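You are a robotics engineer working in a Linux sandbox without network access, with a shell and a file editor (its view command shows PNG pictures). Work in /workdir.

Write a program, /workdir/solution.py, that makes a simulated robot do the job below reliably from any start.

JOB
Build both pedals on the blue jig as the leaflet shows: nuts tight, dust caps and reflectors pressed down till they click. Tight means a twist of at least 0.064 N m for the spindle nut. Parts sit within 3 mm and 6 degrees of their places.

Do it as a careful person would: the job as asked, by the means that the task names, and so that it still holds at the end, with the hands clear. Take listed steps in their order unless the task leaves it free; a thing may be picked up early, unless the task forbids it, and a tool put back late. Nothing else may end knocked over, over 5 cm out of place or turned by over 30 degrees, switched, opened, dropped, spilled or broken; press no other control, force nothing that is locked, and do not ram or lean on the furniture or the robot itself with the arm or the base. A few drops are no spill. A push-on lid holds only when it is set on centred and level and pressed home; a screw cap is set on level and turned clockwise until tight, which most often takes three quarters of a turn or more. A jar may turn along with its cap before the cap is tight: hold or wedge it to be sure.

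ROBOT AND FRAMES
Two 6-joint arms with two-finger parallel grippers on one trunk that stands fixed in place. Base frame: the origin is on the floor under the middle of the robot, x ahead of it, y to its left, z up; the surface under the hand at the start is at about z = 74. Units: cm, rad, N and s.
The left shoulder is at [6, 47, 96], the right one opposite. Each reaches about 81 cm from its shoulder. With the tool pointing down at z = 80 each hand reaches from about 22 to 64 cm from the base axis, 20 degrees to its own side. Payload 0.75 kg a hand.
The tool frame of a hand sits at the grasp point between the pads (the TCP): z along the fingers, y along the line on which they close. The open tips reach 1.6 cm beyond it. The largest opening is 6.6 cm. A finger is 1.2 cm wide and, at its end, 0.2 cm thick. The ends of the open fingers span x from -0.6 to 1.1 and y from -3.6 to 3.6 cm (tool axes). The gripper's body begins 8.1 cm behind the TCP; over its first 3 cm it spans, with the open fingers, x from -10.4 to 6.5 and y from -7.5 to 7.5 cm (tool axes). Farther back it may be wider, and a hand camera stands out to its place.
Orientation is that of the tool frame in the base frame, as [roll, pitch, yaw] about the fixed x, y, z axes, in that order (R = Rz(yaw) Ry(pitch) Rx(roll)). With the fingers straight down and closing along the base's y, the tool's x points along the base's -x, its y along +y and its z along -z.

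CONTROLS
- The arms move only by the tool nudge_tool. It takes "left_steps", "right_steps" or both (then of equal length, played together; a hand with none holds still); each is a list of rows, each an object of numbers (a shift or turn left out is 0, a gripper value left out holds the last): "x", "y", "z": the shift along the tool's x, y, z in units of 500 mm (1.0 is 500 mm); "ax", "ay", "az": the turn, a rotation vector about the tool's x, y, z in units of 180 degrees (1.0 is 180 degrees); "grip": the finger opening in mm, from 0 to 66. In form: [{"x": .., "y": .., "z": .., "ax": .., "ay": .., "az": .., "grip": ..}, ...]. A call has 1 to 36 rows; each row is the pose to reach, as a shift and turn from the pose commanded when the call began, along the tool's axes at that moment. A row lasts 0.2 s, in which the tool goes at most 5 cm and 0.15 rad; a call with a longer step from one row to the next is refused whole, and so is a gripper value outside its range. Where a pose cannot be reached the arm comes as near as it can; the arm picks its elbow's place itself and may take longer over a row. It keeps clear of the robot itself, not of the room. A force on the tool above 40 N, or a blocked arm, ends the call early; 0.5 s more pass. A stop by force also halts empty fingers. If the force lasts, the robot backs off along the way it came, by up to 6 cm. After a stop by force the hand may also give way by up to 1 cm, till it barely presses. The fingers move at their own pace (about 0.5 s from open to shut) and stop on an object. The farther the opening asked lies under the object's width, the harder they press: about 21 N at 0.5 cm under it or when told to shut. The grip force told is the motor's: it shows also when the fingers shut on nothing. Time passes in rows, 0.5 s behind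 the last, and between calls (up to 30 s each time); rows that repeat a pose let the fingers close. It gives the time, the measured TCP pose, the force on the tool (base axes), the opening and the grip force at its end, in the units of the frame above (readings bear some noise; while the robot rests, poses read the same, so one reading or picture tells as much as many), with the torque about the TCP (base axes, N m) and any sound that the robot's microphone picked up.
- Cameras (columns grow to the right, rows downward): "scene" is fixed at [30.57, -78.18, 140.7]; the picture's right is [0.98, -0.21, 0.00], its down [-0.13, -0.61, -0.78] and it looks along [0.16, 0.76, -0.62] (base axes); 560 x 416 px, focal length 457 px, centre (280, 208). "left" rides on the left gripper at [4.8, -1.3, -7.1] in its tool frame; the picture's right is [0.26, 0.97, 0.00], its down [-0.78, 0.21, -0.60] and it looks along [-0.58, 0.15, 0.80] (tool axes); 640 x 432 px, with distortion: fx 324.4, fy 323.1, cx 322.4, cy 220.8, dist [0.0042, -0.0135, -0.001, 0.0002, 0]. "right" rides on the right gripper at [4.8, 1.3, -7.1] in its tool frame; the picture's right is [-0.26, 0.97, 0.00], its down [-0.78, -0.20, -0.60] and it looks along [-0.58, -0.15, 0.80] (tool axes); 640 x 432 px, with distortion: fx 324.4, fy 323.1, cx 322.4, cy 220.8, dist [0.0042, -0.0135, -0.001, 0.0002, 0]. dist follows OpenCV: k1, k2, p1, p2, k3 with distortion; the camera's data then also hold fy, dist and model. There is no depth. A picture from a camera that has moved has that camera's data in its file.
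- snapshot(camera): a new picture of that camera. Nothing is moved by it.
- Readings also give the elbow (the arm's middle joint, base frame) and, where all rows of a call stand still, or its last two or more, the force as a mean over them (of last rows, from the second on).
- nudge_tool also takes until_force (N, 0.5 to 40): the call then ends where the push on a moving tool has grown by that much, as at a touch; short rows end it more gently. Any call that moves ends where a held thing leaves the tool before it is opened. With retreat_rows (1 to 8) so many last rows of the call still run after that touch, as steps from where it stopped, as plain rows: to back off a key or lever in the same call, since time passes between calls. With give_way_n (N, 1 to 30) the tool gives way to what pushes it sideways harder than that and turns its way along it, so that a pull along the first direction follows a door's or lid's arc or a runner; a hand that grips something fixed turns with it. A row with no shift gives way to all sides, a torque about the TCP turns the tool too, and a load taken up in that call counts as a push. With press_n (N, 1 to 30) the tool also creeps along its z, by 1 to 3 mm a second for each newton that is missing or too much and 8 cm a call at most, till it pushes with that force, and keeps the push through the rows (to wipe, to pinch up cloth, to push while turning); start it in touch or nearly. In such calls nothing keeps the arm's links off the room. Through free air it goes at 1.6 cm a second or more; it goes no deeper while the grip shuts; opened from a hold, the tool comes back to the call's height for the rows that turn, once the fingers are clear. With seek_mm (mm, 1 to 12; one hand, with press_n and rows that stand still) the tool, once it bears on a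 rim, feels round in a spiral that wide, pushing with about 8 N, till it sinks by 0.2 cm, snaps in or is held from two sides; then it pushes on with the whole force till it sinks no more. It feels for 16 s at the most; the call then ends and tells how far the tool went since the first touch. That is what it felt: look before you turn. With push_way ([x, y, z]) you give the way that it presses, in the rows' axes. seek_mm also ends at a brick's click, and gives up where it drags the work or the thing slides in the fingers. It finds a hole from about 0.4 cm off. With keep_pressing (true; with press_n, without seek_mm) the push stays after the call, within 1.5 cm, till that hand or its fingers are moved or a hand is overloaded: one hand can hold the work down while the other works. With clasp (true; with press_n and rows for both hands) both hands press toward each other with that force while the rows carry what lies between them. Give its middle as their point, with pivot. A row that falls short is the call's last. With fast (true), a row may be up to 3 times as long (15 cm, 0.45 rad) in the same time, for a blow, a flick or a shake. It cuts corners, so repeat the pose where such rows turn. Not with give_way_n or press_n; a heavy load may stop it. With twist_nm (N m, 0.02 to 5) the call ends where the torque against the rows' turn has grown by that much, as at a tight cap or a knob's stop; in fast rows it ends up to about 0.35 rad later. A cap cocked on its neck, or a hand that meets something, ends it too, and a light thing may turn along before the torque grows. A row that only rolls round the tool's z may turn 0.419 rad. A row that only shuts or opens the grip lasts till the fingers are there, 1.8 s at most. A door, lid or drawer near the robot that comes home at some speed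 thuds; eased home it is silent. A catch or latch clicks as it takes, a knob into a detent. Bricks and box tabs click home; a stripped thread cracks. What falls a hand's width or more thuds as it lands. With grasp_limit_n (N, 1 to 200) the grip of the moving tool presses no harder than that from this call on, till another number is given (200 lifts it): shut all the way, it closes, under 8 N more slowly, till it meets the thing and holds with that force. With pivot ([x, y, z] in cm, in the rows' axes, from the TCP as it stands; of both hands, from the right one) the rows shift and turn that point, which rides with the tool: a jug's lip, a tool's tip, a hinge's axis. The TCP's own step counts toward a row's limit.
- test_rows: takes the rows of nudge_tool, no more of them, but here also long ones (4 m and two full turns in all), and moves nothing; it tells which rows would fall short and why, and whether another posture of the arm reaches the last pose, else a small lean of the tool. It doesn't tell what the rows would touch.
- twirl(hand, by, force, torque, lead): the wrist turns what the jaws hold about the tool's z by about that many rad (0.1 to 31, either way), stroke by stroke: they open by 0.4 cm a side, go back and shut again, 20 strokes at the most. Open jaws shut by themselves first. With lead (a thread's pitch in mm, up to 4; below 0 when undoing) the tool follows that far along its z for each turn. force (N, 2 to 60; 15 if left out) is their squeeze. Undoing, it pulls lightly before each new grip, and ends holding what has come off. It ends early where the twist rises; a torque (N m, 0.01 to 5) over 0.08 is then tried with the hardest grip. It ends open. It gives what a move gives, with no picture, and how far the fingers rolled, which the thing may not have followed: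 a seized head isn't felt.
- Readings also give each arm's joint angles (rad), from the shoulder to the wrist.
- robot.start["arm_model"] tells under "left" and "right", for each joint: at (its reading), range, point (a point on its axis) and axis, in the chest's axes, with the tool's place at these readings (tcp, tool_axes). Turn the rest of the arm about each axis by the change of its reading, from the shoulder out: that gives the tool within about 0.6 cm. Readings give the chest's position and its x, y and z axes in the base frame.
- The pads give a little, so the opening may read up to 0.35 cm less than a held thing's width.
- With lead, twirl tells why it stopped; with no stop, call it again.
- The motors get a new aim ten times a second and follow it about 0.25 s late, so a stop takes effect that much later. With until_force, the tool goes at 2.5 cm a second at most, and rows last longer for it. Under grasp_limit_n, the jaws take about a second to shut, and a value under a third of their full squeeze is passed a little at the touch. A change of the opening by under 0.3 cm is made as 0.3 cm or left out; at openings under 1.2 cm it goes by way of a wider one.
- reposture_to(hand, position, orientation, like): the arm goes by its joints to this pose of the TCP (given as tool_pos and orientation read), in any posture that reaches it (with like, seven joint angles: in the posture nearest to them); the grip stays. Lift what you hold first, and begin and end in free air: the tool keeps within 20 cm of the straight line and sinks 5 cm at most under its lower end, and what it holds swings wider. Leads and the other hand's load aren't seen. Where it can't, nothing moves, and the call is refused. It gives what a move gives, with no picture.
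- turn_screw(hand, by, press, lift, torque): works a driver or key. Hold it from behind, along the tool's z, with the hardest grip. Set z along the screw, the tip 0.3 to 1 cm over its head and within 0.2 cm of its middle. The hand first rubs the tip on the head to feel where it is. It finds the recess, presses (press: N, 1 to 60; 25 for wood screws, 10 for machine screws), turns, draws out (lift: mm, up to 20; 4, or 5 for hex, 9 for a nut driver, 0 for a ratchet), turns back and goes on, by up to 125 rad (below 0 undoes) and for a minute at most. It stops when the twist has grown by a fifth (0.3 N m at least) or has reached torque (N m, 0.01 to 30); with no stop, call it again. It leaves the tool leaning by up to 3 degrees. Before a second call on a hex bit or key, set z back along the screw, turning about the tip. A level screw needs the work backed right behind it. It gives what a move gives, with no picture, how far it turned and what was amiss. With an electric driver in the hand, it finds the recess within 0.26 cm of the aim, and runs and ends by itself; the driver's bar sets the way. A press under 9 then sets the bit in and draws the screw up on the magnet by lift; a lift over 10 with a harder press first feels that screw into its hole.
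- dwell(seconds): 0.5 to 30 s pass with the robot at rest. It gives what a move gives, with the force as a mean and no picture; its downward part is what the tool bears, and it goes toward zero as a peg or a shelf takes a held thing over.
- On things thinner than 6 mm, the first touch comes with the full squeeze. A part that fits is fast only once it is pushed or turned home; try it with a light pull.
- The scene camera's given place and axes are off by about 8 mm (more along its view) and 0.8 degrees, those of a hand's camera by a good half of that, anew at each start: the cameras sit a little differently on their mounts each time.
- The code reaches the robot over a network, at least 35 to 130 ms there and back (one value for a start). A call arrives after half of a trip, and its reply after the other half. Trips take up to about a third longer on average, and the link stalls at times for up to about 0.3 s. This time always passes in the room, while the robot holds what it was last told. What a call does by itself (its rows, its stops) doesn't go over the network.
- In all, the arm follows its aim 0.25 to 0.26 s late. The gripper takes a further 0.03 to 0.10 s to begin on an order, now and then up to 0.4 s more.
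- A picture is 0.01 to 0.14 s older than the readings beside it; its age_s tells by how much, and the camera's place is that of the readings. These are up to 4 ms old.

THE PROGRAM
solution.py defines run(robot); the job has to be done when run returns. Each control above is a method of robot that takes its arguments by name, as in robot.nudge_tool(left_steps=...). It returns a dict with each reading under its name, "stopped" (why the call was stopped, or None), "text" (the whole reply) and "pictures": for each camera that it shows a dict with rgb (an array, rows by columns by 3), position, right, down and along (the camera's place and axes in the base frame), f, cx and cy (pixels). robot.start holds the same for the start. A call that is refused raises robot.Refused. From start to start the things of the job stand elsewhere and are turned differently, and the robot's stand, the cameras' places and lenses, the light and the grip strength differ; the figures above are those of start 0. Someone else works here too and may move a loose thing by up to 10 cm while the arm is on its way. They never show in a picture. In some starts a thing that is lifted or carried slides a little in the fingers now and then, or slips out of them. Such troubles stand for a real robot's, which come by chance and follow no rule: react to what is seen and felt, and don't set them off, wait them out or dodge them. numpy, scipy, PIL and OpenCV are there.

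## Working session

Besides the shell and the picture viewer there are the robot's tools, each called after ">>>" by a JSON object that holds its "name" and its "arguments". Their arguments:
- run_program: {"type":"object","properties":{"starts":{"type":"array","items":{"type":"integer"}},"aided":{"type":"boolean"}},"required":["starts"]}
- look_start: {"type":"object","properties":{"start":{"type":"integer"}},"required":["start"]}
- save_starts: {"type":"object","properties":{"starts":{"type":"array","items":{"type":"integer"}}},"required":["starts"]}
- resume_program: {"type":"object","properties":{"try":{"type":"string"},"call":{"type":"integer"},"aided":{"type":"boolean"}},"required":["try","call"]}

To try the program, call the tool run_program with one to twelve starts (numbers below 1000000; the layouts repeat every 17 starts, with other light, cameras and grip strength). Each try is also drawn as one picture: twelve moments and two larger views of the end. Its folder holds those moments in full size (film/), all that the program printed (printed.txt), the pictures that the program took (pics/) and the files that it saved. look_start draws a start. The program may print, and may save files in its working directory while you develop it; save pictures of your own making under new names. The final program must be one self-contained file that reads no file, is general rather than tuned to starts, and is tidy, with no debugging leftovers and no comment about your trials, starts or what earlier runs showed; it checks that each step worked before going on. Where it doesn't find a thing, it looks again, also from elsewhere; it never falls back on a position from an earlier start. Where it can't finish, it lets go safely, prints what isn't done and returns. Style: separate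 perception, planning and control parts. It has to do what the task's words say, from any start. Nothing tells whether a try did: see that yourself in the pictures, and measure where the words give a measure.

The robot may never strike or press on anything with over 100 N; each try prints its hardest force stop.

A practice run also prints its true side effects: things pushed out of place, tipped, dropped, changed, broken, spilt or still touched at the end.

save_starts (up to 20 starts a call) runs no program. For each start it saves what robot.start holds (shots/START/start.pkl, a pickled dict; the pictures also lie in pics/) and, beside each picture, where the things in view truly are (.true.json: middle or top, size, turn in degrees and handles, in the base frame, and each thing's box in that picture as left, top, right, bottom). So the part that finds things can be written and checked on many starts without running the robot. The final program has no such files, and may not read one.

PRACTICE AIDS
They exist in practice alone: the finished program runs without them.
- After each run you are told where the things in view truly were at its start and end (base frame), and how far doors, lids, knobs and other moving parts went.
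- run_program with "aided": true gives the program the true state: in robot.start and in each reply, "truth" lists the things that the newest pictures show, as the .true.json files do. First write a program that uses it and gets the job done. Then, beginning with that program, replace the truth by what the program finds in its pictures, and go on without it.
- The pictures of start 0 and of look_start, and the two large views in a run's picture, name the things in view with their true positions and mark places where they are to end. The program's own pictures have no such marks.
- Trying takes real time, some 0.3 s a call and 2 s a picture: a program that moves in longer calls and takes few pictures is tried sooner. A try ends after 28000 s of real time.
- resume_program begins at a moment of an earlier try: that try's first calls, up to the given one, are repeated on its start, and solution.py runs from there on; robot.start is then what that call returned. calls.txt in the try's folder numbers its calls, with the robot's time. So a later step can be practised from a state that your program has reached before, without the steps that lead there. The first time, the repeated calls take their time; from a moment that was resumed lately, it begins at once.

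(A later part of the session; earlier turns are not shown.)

```bash
cd /workdir; cat src/p8_arm.py src/p9_skills.py
```

```text
# ======================================================================================
# Control: moving one soft arm
# ======================================================================================

class Arm:
    """Moves a hand. Every joint trails its command by its sag and friction, so the command leads it by that much."""

    STIFFNESS = np.array([60.0, 260.0, 285.0, 77.0, 120.0, 10.0])

    def __init__(self, robot, hand):
        self.robot, self.hand, self.kinematics = robot, hand, hand.kinematics
        self.command = hand.read_pose
        self.heading = np.zeros(6)
        self.learned = {-1: np.zeros(6), 1: np.zeros(6)}
        self.reply, self.clicks = {}, 0

    def _band(self, q, heading):
        """The lead at which each joint starts to move in its heading; for a heading of 0, its sag."""
        _, points, lines = self.kinematics.forward(q)
        centres = np.array([points[2] / 2, (points[2] + points[3]) / 2, points[3] + 8 * self.kinematics.sign * lines[5]])
        shoulder = np.sum(np.cross(centres, -EZ) @ lines[1]) * 0.088
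        elbow = np.sum(np.cross(centres[1:] - points[2], -EZ) @ lines[2]) * 0.088
        sag = np.array([0, -2.4 - 2.25 * shoulder, -1.6 * elbow, 0, -3.5, 0]) / 1000
        friction = np.array([3, 6.5 + abs(shoulder), 6, 0.5, 0.7, 1]) / 1000
        ahead, back = (1 + heading) / 2, (1 - heading) / 2
        return sag + heading * friction + ahead * self.learned[1] + back * self.learned[-1]

    def _send(self, commands, grip, options):
        """Plays joint commands as rows; tells whether the call ran to its end."""
        poses = [self.command]
        for q in commands:
            last, target = poses[-1], shifted(self.kinematics.forward(q)[0], self.hand.shoulder)
            count = max(1, math.ceil(steps_between(last, target, 4.8, 0.145)))
            poses += [blend(last, target, (k + 1) / count) for k in range(count)]
        for first in range(1, len(poses), 36):
            rows = []
            for target in poses[first:first + 36]:
                local = inverse(self.command) @ target
                values = np.concatenate([local[:3, 3] / 50, turn_vector(local[:3, :3]) / math.pi])
                rows.append(dict(zip(('x', 'y', 'z', 'ax', 'ay', 'az'), map(float, values))))
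                if grip is not None:
                    rows[-1]['grip'] = float(np.clip(10 * grip, 0, 66))
            self._take(self.robot.nudge_tool(**{self.hand.name + '_steps': rows}, **options), target)
            if self.reply['stopped'] or any('out of reach' in key for key in self.reply):
                self._take_up_command()
                return False
        return True

    def _take(self, reply, command):
        self.reply, self.command = reply, command
        self.clicks += any(word in str(reply.get('heard')) for word in ('snap', 'click'))
        self.hand.read(reply)

    def _take_up_command(self):
        """After a call that ended early the command is unknown, so it is set anew where the arm stands."""
        self.heading, self.command = np.zeros(6), self.hand.latest
        q = self.hand.joints + self._band(self.hand.joints, self.heading)
        target = shifted(self.kinematics.forward(q)[0], self.hand.shoulder)
        with contextlib.suppress(self.robot.Refused):
            self._take(self.robot.reposture_to(
                hand=self.hand.name, position=target[:3, 3].tolist(), like=np.insert(q, 2, 0.0).tolist(),
                orientation=Rotation.from_matrix(target[:3, :3]).as_euler('xyz').tolist()), target)

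    def follow(self, path, grip=None, rest=1, free=True, **options):
        """Takes the joints through a path of readings; in free air it learns from where they end."""
        start = previous = self.hand.joints
        commands = []
        for q in path:
            self.heading = np.where(np.abs(q - previous) > 2e-4, np.sign(q - previous), self.heading)
            commands.append(q + self._band(q, self.heading))
            previous = q
        done = self._send(commands + commands[-1:] * rest, grip, options)
        if done and free:
            miss = np.clip(previous - self.hand.joints, -0.01, 0.01) * ((self.hand.joints - start) * self.heading > 0.01)
            for way in (-1, 1):
                self.learned[way] += np.where(self.heading == way, miss * [0.1, 0.3, 0.1, 0.03, 0.05, 0.03], 0)
        return done

    @property
    def commanded(self):
        return self.kinematics.solve(shifted(self.command, -self.hand.shoulder))

    def move(self, target, step=2.5, **options):
        return self.follow(straight(self.hand, self.hand.tool.pose, target, step), **options)

    def grip(self, opening, rows=1, **options):
        """Opens or shuts the fingers while the arm keeps its command."""
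        return self._send([self.commanded] * rows, opening, options)

    def wait(self):
        self._take(self.robot.dwell(seconds=0.5), self.command)

    def edge(self, point, across, down=0.0):
        """One small step of a point of the tool, on top of the command. Waist and wrist take it across,
        since they have little friction; the whole arm takes it down."""
        q, command = self.hand.joints, self.commanded
        jacobian, shares = self.kinematics.jacobian(q, point), np.array([1, 0, 0.15, 0.4, 1, 0])
        columns = jacobian[:2] * shares
        step = columns.T @ np.linalg.solve(columns @ columns.T + np.eye(2), across) * shares
        if down:
            sink = np.linalg.solve(jacobian.T @ jacobian + 0.002 * np.eye(6), -down * jacobian[2])
            self.heading = np.sign(sink)
            slack = (self._band(q, self.heading) - (command - q))[1] * self.heading[1]
            step += sink + np.eye(6)[1] * max(slack - 0.004, 0) * self.heading[1]
        return self._send([command + step], None, {})

    def push(self, tool, point, way, forces):
        """With the tool about at a pose, pushes a point of it one way with each of some forces in turn."""
        q = self.hand.joints_for(tool)
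        torques = way @ self.kinematics.jacobian(q, point)[:3] / 100
        self.heading = np.sign(torques)
        return self._send([q + self._band(q, self.heading) + torques * force / self.STIFFNESS for force in forces], None, {})


# ======================================================================================
# Control: what one hand does with the parts
# ======================================================================================

STROKE = 48 * DEG
NUT_SQUEEZE = 20
TIGHT = 0.08


class Worker:
    """The skills of one arm. Each checks its own result and raises a Mishap where that is wrong."""

    TOUCH = 3.5
    SLIPS = (spread([0.015, 0.005, 0.015], [0.15, 0.5, 0.15]), spread([0.15, 0.02, 0.15], [1, 5, 1]),
             spread([0.5, 0.03, 0.5], [2, 14, 2]))
    SHIFTS = (spread([0.02, 0.02, 0], [0, 0, 0.3]), spread([0.3, 0.3, 0.03], [1, 1, 5]))
    SPINS = tuple(spread(0.003, [0.03, 0.03, degrees]) for degrees in (1.5, 8, 20, 40))

    def __init__(self, robot, scene, planner, hand):
        self.scene, self.planner, self.hand, self.arm = scene, planner, hand, Arm(robot, hand)
        self.load, self.load_gap, self.parked = None, 0.0, False

    # ----- moving and looking

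    def _check(self, done):
        if self.load and self.hand.gap < 0.4 * self.load_gap:
            part, self.load = self.load, None
            part.lose()
            raise Mishap(f'the {part.name} has left the fingers')
        if not done:
            raise Mishap(f'the {self.hand.name} arm was stopped')

    def move(self, target, step=2.5, **options):
        self._check(self.arm.move(target, step, **options))

    def travel(self, target, grip=None):
        self.parked = False
        path = self.planner.route(self.hand, target, max(self.hand.gap, grip or 0), self.load)
        self._check(self.arm.follow(path, grip=grip))

    def settle(self, target, point, across=0.08, height=0.08, tries=6):
        """Trims until a point of the tool is where it is at a target pose."""
        for _ in range(tries):
            error = apply(target, point) - apply(self.hand.tool.pose, point)
            if np.hypot(*error[:2]) < across and abs(error[2]) < height:
                break
            self._check(self.arm.edge(point, 0.7 * error[:2], -0.7 * error[2] * (abs(error[2]) > height)))

    def back_off(self, way):
        """Draws the empty fingers back along themselves."""
        target = backed(self.hand.tool.pose, way)
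        if self.hand.reaches(target):
            self.arm.move(target, 1.2)

    def park(self):
        if not self.parked:
            spot = np.array([31, 53 * self.hand.side, 103])
            options = [pose(spot, tool_axes(0.25 * self.hand.side, 0.25) @ rz(roll * DEG)) for roll in range(0, 360, 20)]
            self.travel(min(filter(self.hand.reaches, options),
                            key=lambda tool: abs(self.hand.joints_for(tool)[5] - 0.8 * self.hand.joints[5])))
            self.parked = True

    def look(self, skip=None, spun=None):
        """Takes a picture, and fits to it the load, a body that may have spun, and the fixed things."""
        view = self.scene.view(self.hand)
        if self.load:
            grip = pose(apply(self.load.pose, self.load.grasp.point), self.hand.tool.pose[:3, :3])
            view.track(self.load, self.SLIPS, grip)
        if spun:
            view.track(spun, self.SPINS, spun.pose)
        self.scene.anchor(view, [skip, spun])
        return view

    # ----- taking and putting down

    def inspect(self, part, grasp):
        """Goes near a part and finds out exactly how it stands."""
        self.travel(self.planner.grasp_pose(part.pose, grasp, 1), grasp.opening)
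        view = self.look(part)
        self.scene.check_loose(view, part)
        if part.parent:
            self._sight(part, view)
        elif not self.scene.spot(part, [view], part.centre, 18):
            raise Mishap(f'the {part.name} is no longer there')

    def _sight(self, part, view):
        if view.track(part, self.SHIFTS, pose(part.centre), 0.4) < 0.4 and view.count > 12:
            part.lose()
            raise Mishap(f'the {part.name} is no longer there')

    def pick(self, part, grasp):
        def target(share=0.0):
            return self.planner.grasp_pose(part.pose, grasp, share)

        pad = apply(inverse(grasp.tool), grasp.point)
        self.travel(target(0.6), grasp.opening)
        try:
            self._sight(part, self.look(part))
            self.move(target(0.3), 1.2)
            self._sight(part, self.look(part))
            self.move(raised(target(0.04), 0.25), 0.8)
            self.settle(raised(target(), 0.25), pad, 0.12, 0.2, 3)
            self._sight(part, self.look(part))
            self.settle(target(), pad)
            self.arm.grip(0, 2, grasp_limit_n=GRIP_LIMITS.get(part.name, 200))
            if not max(0.12, grasp.width - 0.36) < self.hand.gap < grasp.width + 0.3:
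                self.arm.grip(grasp.opening)
                part.loosen(self.SHIFTS[1], pose(part.centre))
                raise Mishap(f'the fingers missed the {part.name}')
        except Mishap:
            self.arm.move(target(0.6), 1.2)
            raise
        self._take_up(part, grasp)
        self.move(raised(self.hand.tool.pose, LIFT), 0.6)
        self.look()

    def _take_up(self, part, grasp):
        """From now on the part rides with the tool, centred and squared by the pads."""
        tool, tray = self.hand.tool, part.parent
        part.attach(tool)
        part.local = part.local @ pose(grasp.point, rz(grasp.skew)) @ pose(-grasp.point)
        part.loosen(spread([0.05, 0.15, 0.05], 1.5 + abs(grasp.skew) / DEG / 4), pose(apply(part.pose, grasp.point), tool.pose[:3, :3]))
        local, rows = part.seen_from(tool)
        self.scene.belief.observe([(rows[:3] - skew(local[:3, :3] @ grasp.point) @ rows[3:])[1], -(skew(local[:3, 2]) @ rows[3:])[1]],
                                  [-apply(local, grasp.point)[1], -local[1, 2]], np.array([0.02, DEG]))
        part.state, part.holder, part.grasp = 'held', self.hand, grasp
        self.load, self.load_gap = part, self.hand.gap
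        if tray:
            tray.loosen(spread([0.08, 0.08, 0], [0, 0, 0.3]))

    def _let_go(self):
        part, self.load = self.load, None
        self.arm.grip(max(part.grasp.width + 1.0, 1.6))
        part.holder = None
        return part

    def set_down(self, goal):
        """Puts the load on the table."""
        def target(height):
            tool = goal @ inverse(self.load.local)
            return raised(tool, height + max(0, TABLE - apply(tool, PAD)[:, 2].min()))

        self.travel(target(LIFT))
        self.look()
        self.move(target(0.5), 0.6)
        self.settle(target(0.4), self.load.local[:3, 3], 0.3, 0.15, 3)
        for height in (0.0, -0.25, -0.5):
            self.move(target(height), 0.3, free=False)
            if self.hand.force[2] > self.TOUCH:
                break
        self.move(target(0), 0.3, free=False)
        part = self._let_go()
        part.reset(None, goal, self.SHIFTS[1])
        part.state = 'free'
        self.back_off(STAND_OFF)
        if not self.scene.spot(part, [self.look(part)], part.centre, 18):
            raise Mishap(f'the {part.name} did not stay where it was put')

    # ----- fitting

    def _offset(self, place):
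        """How far the load's axis lies beside the way into its place, and the height of its foot there."""
        local = inverse(place.base.pose) @ self.load.pose
        along = np.clip(place.fit.entry - local[2, 3], 0, self.load.shape.points[:, 2].max())
        beside = (apply(local, along * EZ) - place.local(0)[:3, 3]) * [1, 1, 0]
        return place.base.pose[:3, :3] @ beside, local[2, 3]

    def _feel(self, place, rise=0.0):
        """The offset as a picture shows it while the load may be moving the pedal, and how far that is lifted."""
        place.pedal.rock(0 if place.kind == 'spindle' else 1.2, rise)
        self.look(spun=place.pedal.body)
        found = *self._offset(place), place.pedal.sway.local[2, 3]
        place.pedal.rock(0)
        return found

    def _caught(self, place, target):
        """Whether the nut has caught its thread: lifted a little, it then takes the spindle along."""
        for aim in (0.35, 0.55, 0.75):
            self.move(target(place.fit.entry + aim), 0.6, free=False)
            if self._offset(place)[1] > place.fit.entry + 0.25:
                break
        _, height, rise = self._feel(place, 0.3)
        return rise > 0.15 and height < place.fit.deep

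    def _sink(self, place, target, aim):
        """Lowers the load until it is deep enough to let go, or bears on something."""
        fit, stride = place.fit, 0.9
        while aim > fit.release - 0.8:
            aim = max(aim - stride, fit.release) if aim > fit.release else aim - 0.25
            self.move(target(aim), 0.3 if stride < 1 else 0.4, free=False, rest=0)
            height = self._offset(place)[1]
            if height < fit.release + 0.15 or (self.hand.force[2] > self.TOUCH and height - aim > 0.25) or height - aim > 1:
                return
            stride = 0.3 if height - aim > 0.25 or height > fit.entry - 0.3 else 1.2

    def insert(self, place, goal):
        """Lowers the load into its place. Where it meets a rim it is lifted off, moved over and lowered again."""
        def target(height):
            return shifted(place.pose(height, yaw + twist) @ inverse(self.load.local), lead)

        fit, lead, twist, stalls = place.fit, np.zeros(3), 0.0, 0
        yaw = math.atan2(*(inverse(place.base.pose) @ goal)[1::-1, 0])
        self.travel(target(fit.entry + 1.6))
        self.look(spun=place.pedal.body)
        height = fit.entry
        self.move(target(height + 0.9), 0.6)
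        self.look()
        for hop in range(18):
            self.move(target(height + 0.4), 0.6, free=False, rest=0)
            if hop == 0:
                lead -= 0.7 * self._feel(place)[0]
            self._sink(place, target, height + 0.4)
            beside, height, _ = self._feel(place)
            if self._caught(place, target) if place.kind == 'nut' else height < fit.deep and np.linalg.norm(beside) < fit.snug:
                break
            lead = np.clip(lead - 0.5 * beside, -0.6, 0.6)
            if place.kind == 'spindle' and height < fit.entry - 0.6:
                stalls += 1
                twist = (-1) ** stalls * (stalls // 2) * 4 * DEG
        else:
            self.move(target(fit.entry + 1.6), 0.6, free=False)
            raise Mishap(f'the {place.kind} does not go in')
        self.move(target(height), 0.3, free=False)
        self._leave(place, yaw)

    def _leave(self, place, yaw):
        """Lets go of the load and sees that it has come to rest in its place."""
        part = self._let_go()
        doubt = spread(0.01, [0.1, 0.1, 0]) if place.kind == 'spindle' else spread([0.03, 0.03, 0.06], [0.4, 0.4, 3])
        part.reset(place.base, place.local(place.fit.seat, yaw), doubt)
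        part.state = 'built'
        place.pedal.seat.loosen(spread([0.02, 0.02, 0], [0.1, 0.1, 0]))
        for way in (3.5, 3.0):
            self.back_off(way)
            view = self.look(part, place.pedal.body)
            if view.fit([part]) > 0.45 or view.count < 8:
                return
        part.lose()
        raise Mishap(f'the {part.name} is not in its place')

    # ----- working on what is built

    def press(self, part, pedal, axes):
        """Presses a part's top with shut fingertips, ever harder, until it clicks. The push aims at the socket,
        so that it doesn't rock the spindle. Tells whether it clicked."""
        def target(height):
            return raised(pad_pose(apply(part.pose, part.shape.points[:, 2].max() * EZ), axes, 0.02), height)

        tip, clicks = pad_point(axes, 0.02), self.arm.clicks
        self.travel(target(2))
        self.arm.grip(0, grasp_limit_n=200)
        self.look(spun=pedal.body)
        self.move(target(0.6), 0.6)
        self.look(spun=pedal.body)
        lead = (apply(target(0), tip) - apply(self.hand.tool.pose, tip)) * [0.7, 0.7, 0]
        way = unit(pedal.seat.position - apply(target(0), tip))
        for force in (3, 16, 24, 32, 40, 48, 56):
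            ramp = [*np.linspace(0, force, 2 + force // 5), force, force, force / 2, 2] if force > 3 else [-2, 0, 2, 3]
            done = self.arm.push(shifted(target(0), lead), tip, way, ramp)
            if self.arm.clicks > clicks or not done:
                break
            beside = (apply(self.hand.tool.pose, tip) - apply(target(0), tip)) * [1, 1, 0]
            if np.linalg.norm(beside) > 0.25:
                lead -= 0.7 * beside
                self.move(shifted(target(0.4), lead), 0.6, free=False)
        self.move(target(2), 0.8)
        return self.arm.clicks > clicks

    def sweep(self, body, by, end, axes):
        """Pushes the body round on its spindle by an angle."""
        def target(angle):
            return push_pose(body.pose, angle, np.sign(by), end, axes)

        start = -RUN_UP * np.sign(by)
        self.travel(raised(target(start), 3))
        self.arm.grip(0, grasp_limit_n=200)
        before = body.local
        self.look(spun=body)
        by -= turn_vector(body.local[:3, :3] @ before[:3, :3].T)[2]
        self.move(target(start), 0.8)
        self.settle(target(start), FINGER_TIP * EZ, 0.3, 0.15, 3)
        angles = np.linspace(start, by, 2 + int(abs(by - start) / (4 * DEG)))
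        last = target(by + start / 3)
        self._check(self.arm.follow([self.hand.joints_for(target(angle)) for angle in angles[1:]], free=False))
        body.local = body.local @ pose(axes=rz(by))
        self.move(raised(last, 3), 0.8)
        self.look(spun=body)

    def _twist(self, idle):
        """How much harder than in idle strokes the fingers twist; a high reading is repeated, as one alone is noisy."""
        if len(idle) < 5:
            return 0.0
        readings = [self.hand.torque[2] - np.median(idle)]
        while len(readings) < 5 and np.mean(readings) > TIGHT / 2:
            self.arm.wait()
            readings.append(self.hand.torque[2] - np.median(idle))
        return np.mean(readings)

    def _stroke(self, target, start, step, idle):
        """Grips the nut and turns it on in steps; tells whether it turned freely, got tight or was lost."""
        self.arm.grip(0, grasp_limit_n=NUT_SQUEEZE)
        turned, twist = start, self._twist(idle)
        if twist < TIGHT / 2 and not 1.05 < self.hand.gap < 1.46:
            return 'lost'
        while turned < STROKE or twist > TIGHT / 2 and turned < STROKE + 12 * DEG:
            ahead = turned + 6 * DEG if twist > TIGHT / 2 else min(turned + step, STROKE)
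            angles = np.linspace(turned, ahead, 2 + int((ahead - turned) / (8.1 * DEG)))[1:]
            done = self.arm.follow([self.hand.joints_for(raised(target(angle), -0.15)) for angle in angles], free=False, rest=0)
            if twist > TIGHT:
                return 'tight'
            if not done or self.hand.gap < 1.05:
                return 'lost'
            turned, twist = ahead, self._twist(idle)
        idle.append(self.hand.torque[2])
        return 'tight' if twist > TIGHT else 'free' if self.hand.gap < 1.35 else 'lost'

    def tighten(self, nut, pedal, axes):
        """Runs the nut down in strokes until the fingers twist it hard enough."""
        def target(turned):
            middle = max(nut.local[2, 3] + 0.3, NUT_HOME + 0.5)
            return pad_pose(apply(pedal.sway.pose, middle * EZ), rz(-turned) @ axes, 0.4)

        def start():
            flats = math.atan2(axes[1, 1], axes[0, 1]) - math.atan2(nut.pose[1, 0], nut.pose[0, 0])
            return max(wrap(flats + 5 * DEG, math.pi / 3) - 5 * DEG, 0)

        idle, result, lost = [], 'free', 0
        self.travel(backed(target(start()), 4), 2.3)
        self.look(spun=pedal.body)
        self.move(backed(target(start()), 1.5), 1.2)
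        for stroke in range(60):
            if stroke % 4 == 0 or result == 'lost':
                nut.loosen(spread([0, 0, 0.03], [0, 0, 12 if result == 'lost' else 3]))
                self.look(spun=pedal.body)
            self.move(target(start()), 2.9)
            self.settle(target(start()), pad_point(axes, 0.4), 0.15, 0.1, 4)
            near = nut.local[2, 3] < NUT_HOME + 0.11 or lost
            result = self._stroke(target, start(), STROKE / 4 if near else STROKE, idle)
            self.arm.grip(2.3)
            lost += result == 'lost'
            if result == 'tight':
                return
            if lost > 10:
                break
            if result == 'free':
                closing = (inverse(pedal.sway.pose) @ self.hand.tool.pose)[:2, 1]
                nut.local = pose(max(nut.local[2, 3] - NUT_PITCH / 6, NUT_HOME) * EZ, rz(math.atan2(*closing[::-1])))
        raise Mishap('the nut does not get tight')
```

```bash
cd /workdir; cat src/pa_job.py src/p0_head.py src/p2_things.py
```

```text
# ======================================================================================
# The job
# ======================================================================================

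class Job:
    """Takes the leaflet's steps in their order, each on both pedals."""

    STEPS = ('spindle', 'seal', 'inner bearing', 'body', 'outer bearing', 'washer', 'nut', 'cap', 'reflector')
    LOOKOUTS = ((42, 45), (41, 24), (40, 4), (61, 4), (62, 25), (62, 46))
    IN_LINE = math.pi / 2

    def __init__(self, robot):
        self.robot, self.scene = robot, Scene(robot)
        self.planner = Planner(self.scene)
        self.workers = {hand: Worker(robot, self.scene, self.planner, hand) for hand in self.scene.hands}
        self.places, self.surveys, self.crooked = [], 0, []

    def use(self, hand):
        """The worker of a hand, with the other hand out of its way."""
        for worker in self.workers.values():
            if worker.hand is not hand:
                worker.park()
        return self.workers[hand]

    def attempt(self, action, *arguments):
        """Tries an action until it works, a few times at most; tells whether it did."""
        for _ in range(6):
            try:
                action(*arguments)
                return True
            except (Mishap, self.robot.Refused) as mishap:
                print(f'Mishap: {mishap}.')
        return False

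    # ----- finding things

    def view_of(self, point, distance, sight=-EZ, hands=None, spun=None):
        hand, tool = self.planner.vantage(point, distance, sight, hands)
        worker = self.use(hand)
        worker.travel(tool, None if worker.load else 6.6)
        return worker.look(spun=spun) if self.scene.fixed else self.scene.view(hand)

    def survey(self):
        """Views of the whole table from above; each round looks from a little elsewhere."""
        sight = -EZ + 0.45 * rz(2.1 * self.surveys) @ EX * (self.surveys > 0)
        self.surveys += 1
        views = []
        for hand, (x, y) in itertools.product(self.scene.hands, self.LOOKOUTS):
            with contextlib.suppress(Mishap):
                views.append(self.view_of(np.array([x, y * hand.side, TABLE]), 32, sight, [hand]))
        return views

    def explore(self):
        """Finds everything, and gives each pedal the parts on its own side."""
        scene = self.scene
        scene.fixed = []
        views = self.survey()
        with scene.recalling():
            if not scene.lay_out(views):
                raise Mishap('the jig and the trays were not found')
            for part in scene.parts:
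                if part.state == 'lost':
                    scene.spot(part, views)
        for part in scene.parts:
            if part.state == 'lost':
                with contextlib.suppress(Mishap):
                    self.find(part, False)
        for kind in self.STEPS:
            parts = sorted((part for part in scene.parts if part.name == kind), key=lambda part: -part.position[1])
            wanted = itertools.product(scene.pedals.values(), (1, -1) if kind == 'reflector' else (0,))
            self.places += [Place(pedal, kind, part, end) for (pedal, end), part in zip(wanted, parts)]

    def find(self, part, nearby=True):
        """Looks for a lost part where it was last, and then everywhere."""
        last = np.array([*part.centre[:2], TABLE])
        for distance, sight in ((24, -EZ), (22, -EZ + 0.6 * EY), (22, -EZ - 0.6 * EY))[:3 * nearby]:
            with contextlib.suppress(Mishap):
                if self.scene.spot(part, [self.view_of(last, distance, sight)], last, 25):
                    return
        views = self.survey()
        with self.scene.recalling():
            found = self.scene.spot(part, views)
        if not found:
            raise Mishap(f'the {part.name} was not found')

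    # ----- the steps

    def build(self, place):
        """Brings a part to its place and does what makes it stay there."""
        part, pedal = place.part, place.pedal
        for _ in range(8):
            if part.state != 'built':
                self.bring(place)
        if part.state != 'built':
            raise Mishap(f'the {part.name} does not get to its place')
        if place.kind == 'body':
            pedal.body = part
            self.turn(pedal, self.IN_LINE)
        elif place.kind == 'nut':
            hand, axes = self.planner.fingertips(apply(pedal.sway.pose, (NUT_HOME + 0.6) * EZ), 0.3, 2.3,
                                                 (0, -STROKE / 2, -STROKE), skip=[part])
            try:
                self.use(hand).tighten(part, pedal, axes)
            finally:
                self.workers[hand].back_off(4)
        elif place.kind in ('cap', 'reflector'):
            self.press(place)
        place.done = True

    def leg(self, place, detour=None):
        leg = self.planner.plan(place, detour)
        if leg.hand is None:
            raise Mishap(f'no grasp takes the {place.kind} to its place')
        return leg

    def bring(self, place, detour=None):
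        """Takes a part one leg nearer to its place."""
        part = place.part
        if part.state != 'held':
            for lost in self.scene.parts:
                if lost.state == 'lost' and lost is not part and lost.position.any():
                    with contextlib.suppress(Mishap):
                        self.find(lost)
            if part.state == 'lost':
                self.find(part, part.position.any())
            self.make_way(place)
            leg = self.leg(place, detour)
            self.use(leg.hand).inspect(part, leg.grasp)
            leg = self.leg(place, detour)
            self.use(leg.hand).pick(part, leg.grasp)
        leg = self.leg(place, detour)
        if leg.final:
            self.use(leg.hand).insert(place, leg.target)
        else:
            self.use(leg.hand).set_down(leg.target)

    def bring_forward(self, place):
        """Moves a loose part to a handier spot, if by its turn the pedals would bar the way to it."""
        earlier = [one for one in self.places[:self.places.index(place)] if not one.done]
        with self.scene.imagining([(one.part, one.base, one.local(one.fit.seat, self.IN_LINE)) for one in earlier]):
            later = self.planner.plan(place).cost
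        if later > self.planner.REGRASP and later > self.planner.plan(place, True).cost + 2:
            self.bring(place, True)

    def make_way(self, place):
        """Turns a body on its spindle, if it is in the way of a part or holds a channel out of reach."""
        detour = False if place.end else None
        best = (self.planner.plan(place, detour).cost, None, 0)
        pedals = [place.pedal] if place.end else self.scene.pedals.values()
        for pedal, by in itertools.product(pedals, sorted(np.arange(-165, 181, 15) * DEG, key=abs)[1:]):
            if pedal.body and best[0] > (5 if place.end else 30) + abs(by) and (place.end or abs(by) < 1.6):
                with self.scene.imagining([(pedal.body, pedal.sway, pedal.body.local @ pose(axes=rz(by)))]):
                    option = self.planner.plan(place, detour).cost + 3 + abs(by), pedal, by
                best = min(best, option, key=lambda one: one[0])
        _, pedal, by = best
        if pedal:
            self.turn(pedal, pedal.yaw + by, 2 * math.pi, 7 * DEG)

    def turn(self, pedal, yaw, period=math.pi, tolerance=2.5 * DEG):
        """Pushes a body round until it has a yaw."""
        for _ in range(10):
            by = wrap(yaw - pedal.yaw, period)
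            if abs(by) < tolerance:
                return
            by /= math.ceil(abs(by) / (65 * DEG))
            hand, end, axes = self.planner.sweep(pedal.body, by)
            self.use(hand).sweep(pedal.body, by, end, axes)
        raise Mishap('the body does not turn as it should')

    def press(self, place):
        """Presses a cap or a reflector home."""
        part, pedal = place.part, place.pedal
        length = math.atan2(part.pose[1, 1], part.pose[0, 1])
        hand, axes = self.planner.fingertips(apply(part.pose, (part.shape.points[:, 2].max() + 0.4) * EZ), 0.02, 0, (0,),
                                             lambda azimuth: abs(place.end) * (wrap(azimuth - length, math.pi) / 0.4) ** 2, [part])
        if not self.use(hand).press(part, pedal, axes):
            raise Mishap(f'the {part.name} does not click')
        part.local[2, 3] = REFLECTOR_HOME if place.end else CAP_HOME

    def straighten(self, pedal):
        """Sees that a body is in line with the jig."""
        self.view_of(pedal.body.centre, 20, spun=pedal.body)
        self.turn(pedal, self.IN_LINE)

    def work(self):
        for worker in self.workers.values():
            self.attempt(worker.park)
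        if not self.places and not self.attempt(self.explore):
            return
        for place in self.places:
            if place.kind in ('body', 'cap') and place.part.state == 'free' and not self.places[0].done:
                self.attempt(self.bring_forward, place)
                self.attempt(self.empty_hands)
        for k, place in enumerate(self.places):
            if not place.done and all(one.done or one.end for one in self.places[:k] if one.pedal is place.pedal):
                self.attempt(self.build, place)
                self.attempt(self.empty_hands)
        self.crooked = [pedal for pedal in self.scene.pedals.values() if pedal.body and not self.attempt(self.straighten, pedal)]

    def empty_hands(self):
        for worker in self.workers.values():
            if worker.load:
                worker.set_down(self.planner.parking(worker.load))

    def finish(self):
        """Lets go, takes the hands clear and tells what is not done."""
        self.attempt(self.empty_hands)
        for worker in self.workers.values():
            self.attempt(worker.park)
        undone = [str(place) for place in self.places if not place.done] if self.places else ['the whole job']
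        undone += ['bringing a body in line with the jig'] * len(self.crooked)
        print('Not done: ' + ', '.join(undone) + '.' if undone else 'Both pedals are built.')


def run(robot):
    job = Job(robot)
    try:
        job.work()
    finally:
        job.finish()
"""Builds two platform pedals on the blue jig, in the order of the leaflet.

Perception fits solid models of the things to the edges in the pictures and keeps their poses,
with the errors of arms and cameras, in one Kalman filter. Planning picks grasps that the arms
reach without touching anything else. Control brings the soft arms to those poses.
Lengths are in cm, angles in rad, forces in N.
"""
import collections
import contextlib
import functools
import itertools
import math

import cv2
import numpy as np
from scipy.spatial import ConvexHull
from scipy.spatial.transform import Rotation

# ======================================================================================
# Geometry
# ======================================================================================

DEG = math.pi / 180
EX, EY, EZ = np.eye(3)


def turn(vector):
    """The rotation matrix of a rotation vector."""
    return cv2.Rodrigues(np.asarray(vector, float))[0]


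def turn_vector(matrix):
    return Rotation.from_matrix(matrix).as_rotvec()


def rx(angle):
    return turn(EX * angle)


def ry(angle):
    return turn(EY * angle)


def rz(angle):
    return turn(EZ * angle)


def pose(position=(0, 0, 0), axes=None):
    result = np.eye(4)
    result[:3, 3] = position
    if axes is not None:
        result[:3, :3] = axes
    return result


def inverse(frame):
    return pose(-frame[:3, :3].T @ frame[:3, 3], frame[:3, :3].T)


def apply(frame, points):
    return np.asarray(points, float) @ frame[:3, :3].T + frame[:3, 3]


def shifted(frame, shift):
    return pose(frame[:3, 3] + shift, frame[:3, :3])


def skew(v):
    return np.array([[0, -v[2], v[1]], [v[2], 0, -v[0]], [-v[1], v[0], 0]])


def unit(v):
    return v / np.maximum(np.linalg.norm(v, axis=-1, keepdims=True), 1e-12)


def wrap(angle, period=2 * math.pi):
    return (angle + period / 2) % period - period / 2


def angle_between(a, b):
    return math.acos(np.clip(unit(a) @ unit(b), -1, 1))


def twist_about(point, axes=np.eye(3)):
    """Maps a shift of a point and a turn about it, both along axes, to a twist about the origin."""
    return np.block([[axes, skew(point) @ axes], [np.zeros((3, 3)), axes]])


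TABLE = 74.0
TRAY_HEIGHT = 1.4
JIG_TOP = 3.1
SOCKET_Y = 6.8
SOCKET_FLOOR = 1.2
PEG_HEIGHT = 0.9
SPINDLE_LENGTH = 12.6
BODY_HEIGHT = 8.8
FRAME_TOP = 8.31
CHANNEL_X = 4.3
REFLECTOR_LENGTH = 6.2
REFLECTOR_HOME = 2.4
CAP_HOME = 11.1
NUT_HOME = 11.67
NUT_PITCH = 0.125
CAP_HEIGHT = 2.0
FINGER_TIP = 1.6

# Where the left tray holds its parts, from the middle of its row of rings; the right one mirrors it.
TRAY_PLACES = {'spindle': (15.2, -8.7, 0), 'seal': (0, -8.7, PEG_HEIGHT), 'inner bearing': (0, -2.9, PEG_HEIGHT),
               'outer bearing': (0, 2.9, PEG_HEIGHT), 'washer': (0, 8.7, PEG_HEIGHT), 'nut': (7.2, -8.7, PEG_HEIGHT),
               'reflector 1': (7.2, 3.1, 0), 'reflector 2': (7.2, 8.9, 0)}


def tray_shape(side):
    solids = [box((-3.47, 19.42), (-12.34 * side, 12.56 * side), (-TRAY_HEIGHT, 0), 'wood'),
              cylinder(1.7, (0, 0.37), 'white', (15.26, 4.32 * side)),
              cylinder(0.5, (0, 2.4), 'white', (15.26, 4.32 * side), 8)]
    for name, (x, y, z) in TRAY_PLACES.items():
        y *= side
        if z:
            solids.append(cylinder(0.6, (0, z - 0.01), 'steel', (x, y), 8))
        else:
            half_x, half_y, top = (1.3, 1.4, 1.5) if name == 'spindle' else (1.1, 0.7, 1.4)
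            solids.append(box((x - half_x, x + half_x), (y - half_y, y + half_y), (0, top), 'wood'))
    return Shape(solids, outlined=2)


def jig_shape():
    solids = [box(3.59, 10.81, (0, 0.5), 'plate'), box(1.83, 9.2, (0.5, JIG_TOP), 'jig')]
    for end in (-1, 1):
        solids.append(box(0.77, (end * SOCKET_Y - 0.89, end * SOCKET_Y + 0.89), (1, JIG_TOP + 0.003), 'socket'))
        solids += [cylinder(0.44, (0.1, 0.56), 'screw', (x, end * 10.01), 12) for x in (-2.81, 2.81)]
    return Shape(solids)


def leaflet_shape():
    """The leaning card, from the middle of its foot."""
    corners = [(x + back, y, z) for x, z in ((0, 0), (15, 26)) for y in (-21.2, 21.2) for back in (0, 0.4)]
    return Shape([(np.array(corners, float), 'white')])


def body_shape():
    """The pedal body, with its barrel along z and its channels at the ends of x."""
    solids = [cylinder(1.28, (0, 1.55), 'green'), cylinder((1.28, 0.91), (1.55, 2.6), 'green'),
              cylinder(0.91, (2.6, 6.4), 'green'), cylinder((0.91, 1.03), (6.4, 7.25), 'green'),
              cylinder(1.03, (7.25, BODY_HEIGHT), 'green'), cylinder(0.87, (8.3, BODY_HEIGHT + 0.003), 'bore')]
    for end in (-1, 1):
        for x, y, z in (((1.03, 4), 0.99, (7.48, FRAME_TOP)), ((1.03, 4), 0.99, (0.69, 1.47)),
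                        ((0.9, 3.5), 0.28, (4.11, 4.87)), ((3.45, 4), 0.99, (1.47, 7.48)),
                        ((4, 4.75), 0.75, (1.45, 2)), ((4, 4.75), (0.75, 0.99), (1.45, FRAME_TOP)),
                        ((4, 4.75), (-0.75, -0.99), (1.45, FRAME_TOP)), ((4.6, 4.75), (0.56, 0.75), (2, FRAME_TOP)),
                        ((4.6, 4.75), (-0.56, -0.75), (2, FRAME_TOP))):
            solids.append(box(end * np.array(x), y, z, 'green'))
    return Shape(solids)


def finger_shape(side):
    """One finger in the tool's axes, with the gap shut; its wedge gives edges and its root only hides."""
    wedge = [(x, y, FINGER_TIP) for x in (-0.17, 0.82) for y in (0, 0.18)]
    wedge += [(-1.79, 0.44, -3), (-1.79, 2.18, -3), (1.32, 0.44, -3), (1.74, 2.18, -3)]
    root = [(-1.6, 0.42, -2.4), (1.6, 0.42, -2.4), (-1.6, 2.0, -2.4), (1.7, 2.1, -2.4), (2.6, 0.5, -3.2),
            (2.7, 2.9, -3.2), (0, 3.4, -4), (2.7, 0.8, -8), (2.7, 3.6, -8), (-3.4, 0.8, -8), (-3.4, 3.6, -8)]
    return Shape([(np.array(points) * [1, side, 1], 'finger') for points in (wedge, root)], outlined=1)


SHAPES = {
    'spindle': Shape([cylinder(0.69, (0, 1.2), 'shiny'), box(0.7, 0.8, (1.2, 2.05), 'nut'), cylinder(1.05, (2.05, 2.35), 'shiny'),
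                      cylinder(0.59, (2.35, 3.3), 'shiny'), cylinder((0.59, 0.36), (3.3, 10), 'shiny'),
                      cylinder(0.36, (10, 11.4), 'shiny'), cylinder(0.36, (11.4, SPINDLE_LENGTH), 'steel')]),
    'seal': ring_shape(0.3, 0.6, (1.08, 'black')),
    'inner bearing': ring_shape(0.5, 0.6, (1.07, 'steel'), (0.93, 'blue'), (0.73, 'steel')),
    'outer bearing': ring_shape(0.5, 0.39, (0.81, 'steel'), (0.67, 'red'), (0.52, 'steel')),
    'washer': ring_shape(0.2, 0.4, (0.8, 'brass')),
    'nut': ring_shape(0.6, 0.43, (0.74, 'nut'), sides=6),
    'cap': Shape([cylinder(1.25, (0, 1.75), 'black'), cylinder((1.25, 1.03), (1.75, CAP_HEIGHT), 'black'),
                  cylinder(1.03, (-0.003, 1.8), 'hollow')], outlined=2, bore='blind'),
    'reflector': Shape([box(0.21, 0.64, (0, 5.6), 'orange'), box(0.22, 0.66, (5.6, REFLECTOR_LENGTH), 'black')]),
    'body': body_shape()}

# The least turn about z, in degrees, after which a part looks the same; the others are round.
PERIODS = {'spindle': 180, 'nut': 60, 'reflector': 180, 'body': 180}

# How a part may rest on a level top: its axes, and the height of its origin.
RESTS = {kind: {'upright': (np.eye(3), 0.0)} for kind in SHAPES}
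RESTS['spindle'] = {'lying': (ry(93.7 * DEG), 1.18)}
RESTS['nut']['lying'] = ry(90 * DEG), 0.64
RESTS['cap'].update(lying=(ry(90 * DEG), 1.25), inverted=(ry(180 * DEG), CAP_HEIGHT))
RESTS['reflector'] = {'lying': (ry(90 * DEG), 0.22), 'on edge': (ry(90 * DEG) @ rz(90 * DEG), 0.66)}
RESTS['body']['lying'] = ry(91 * DEG) @ rz(90 * DEG), 1.28
```

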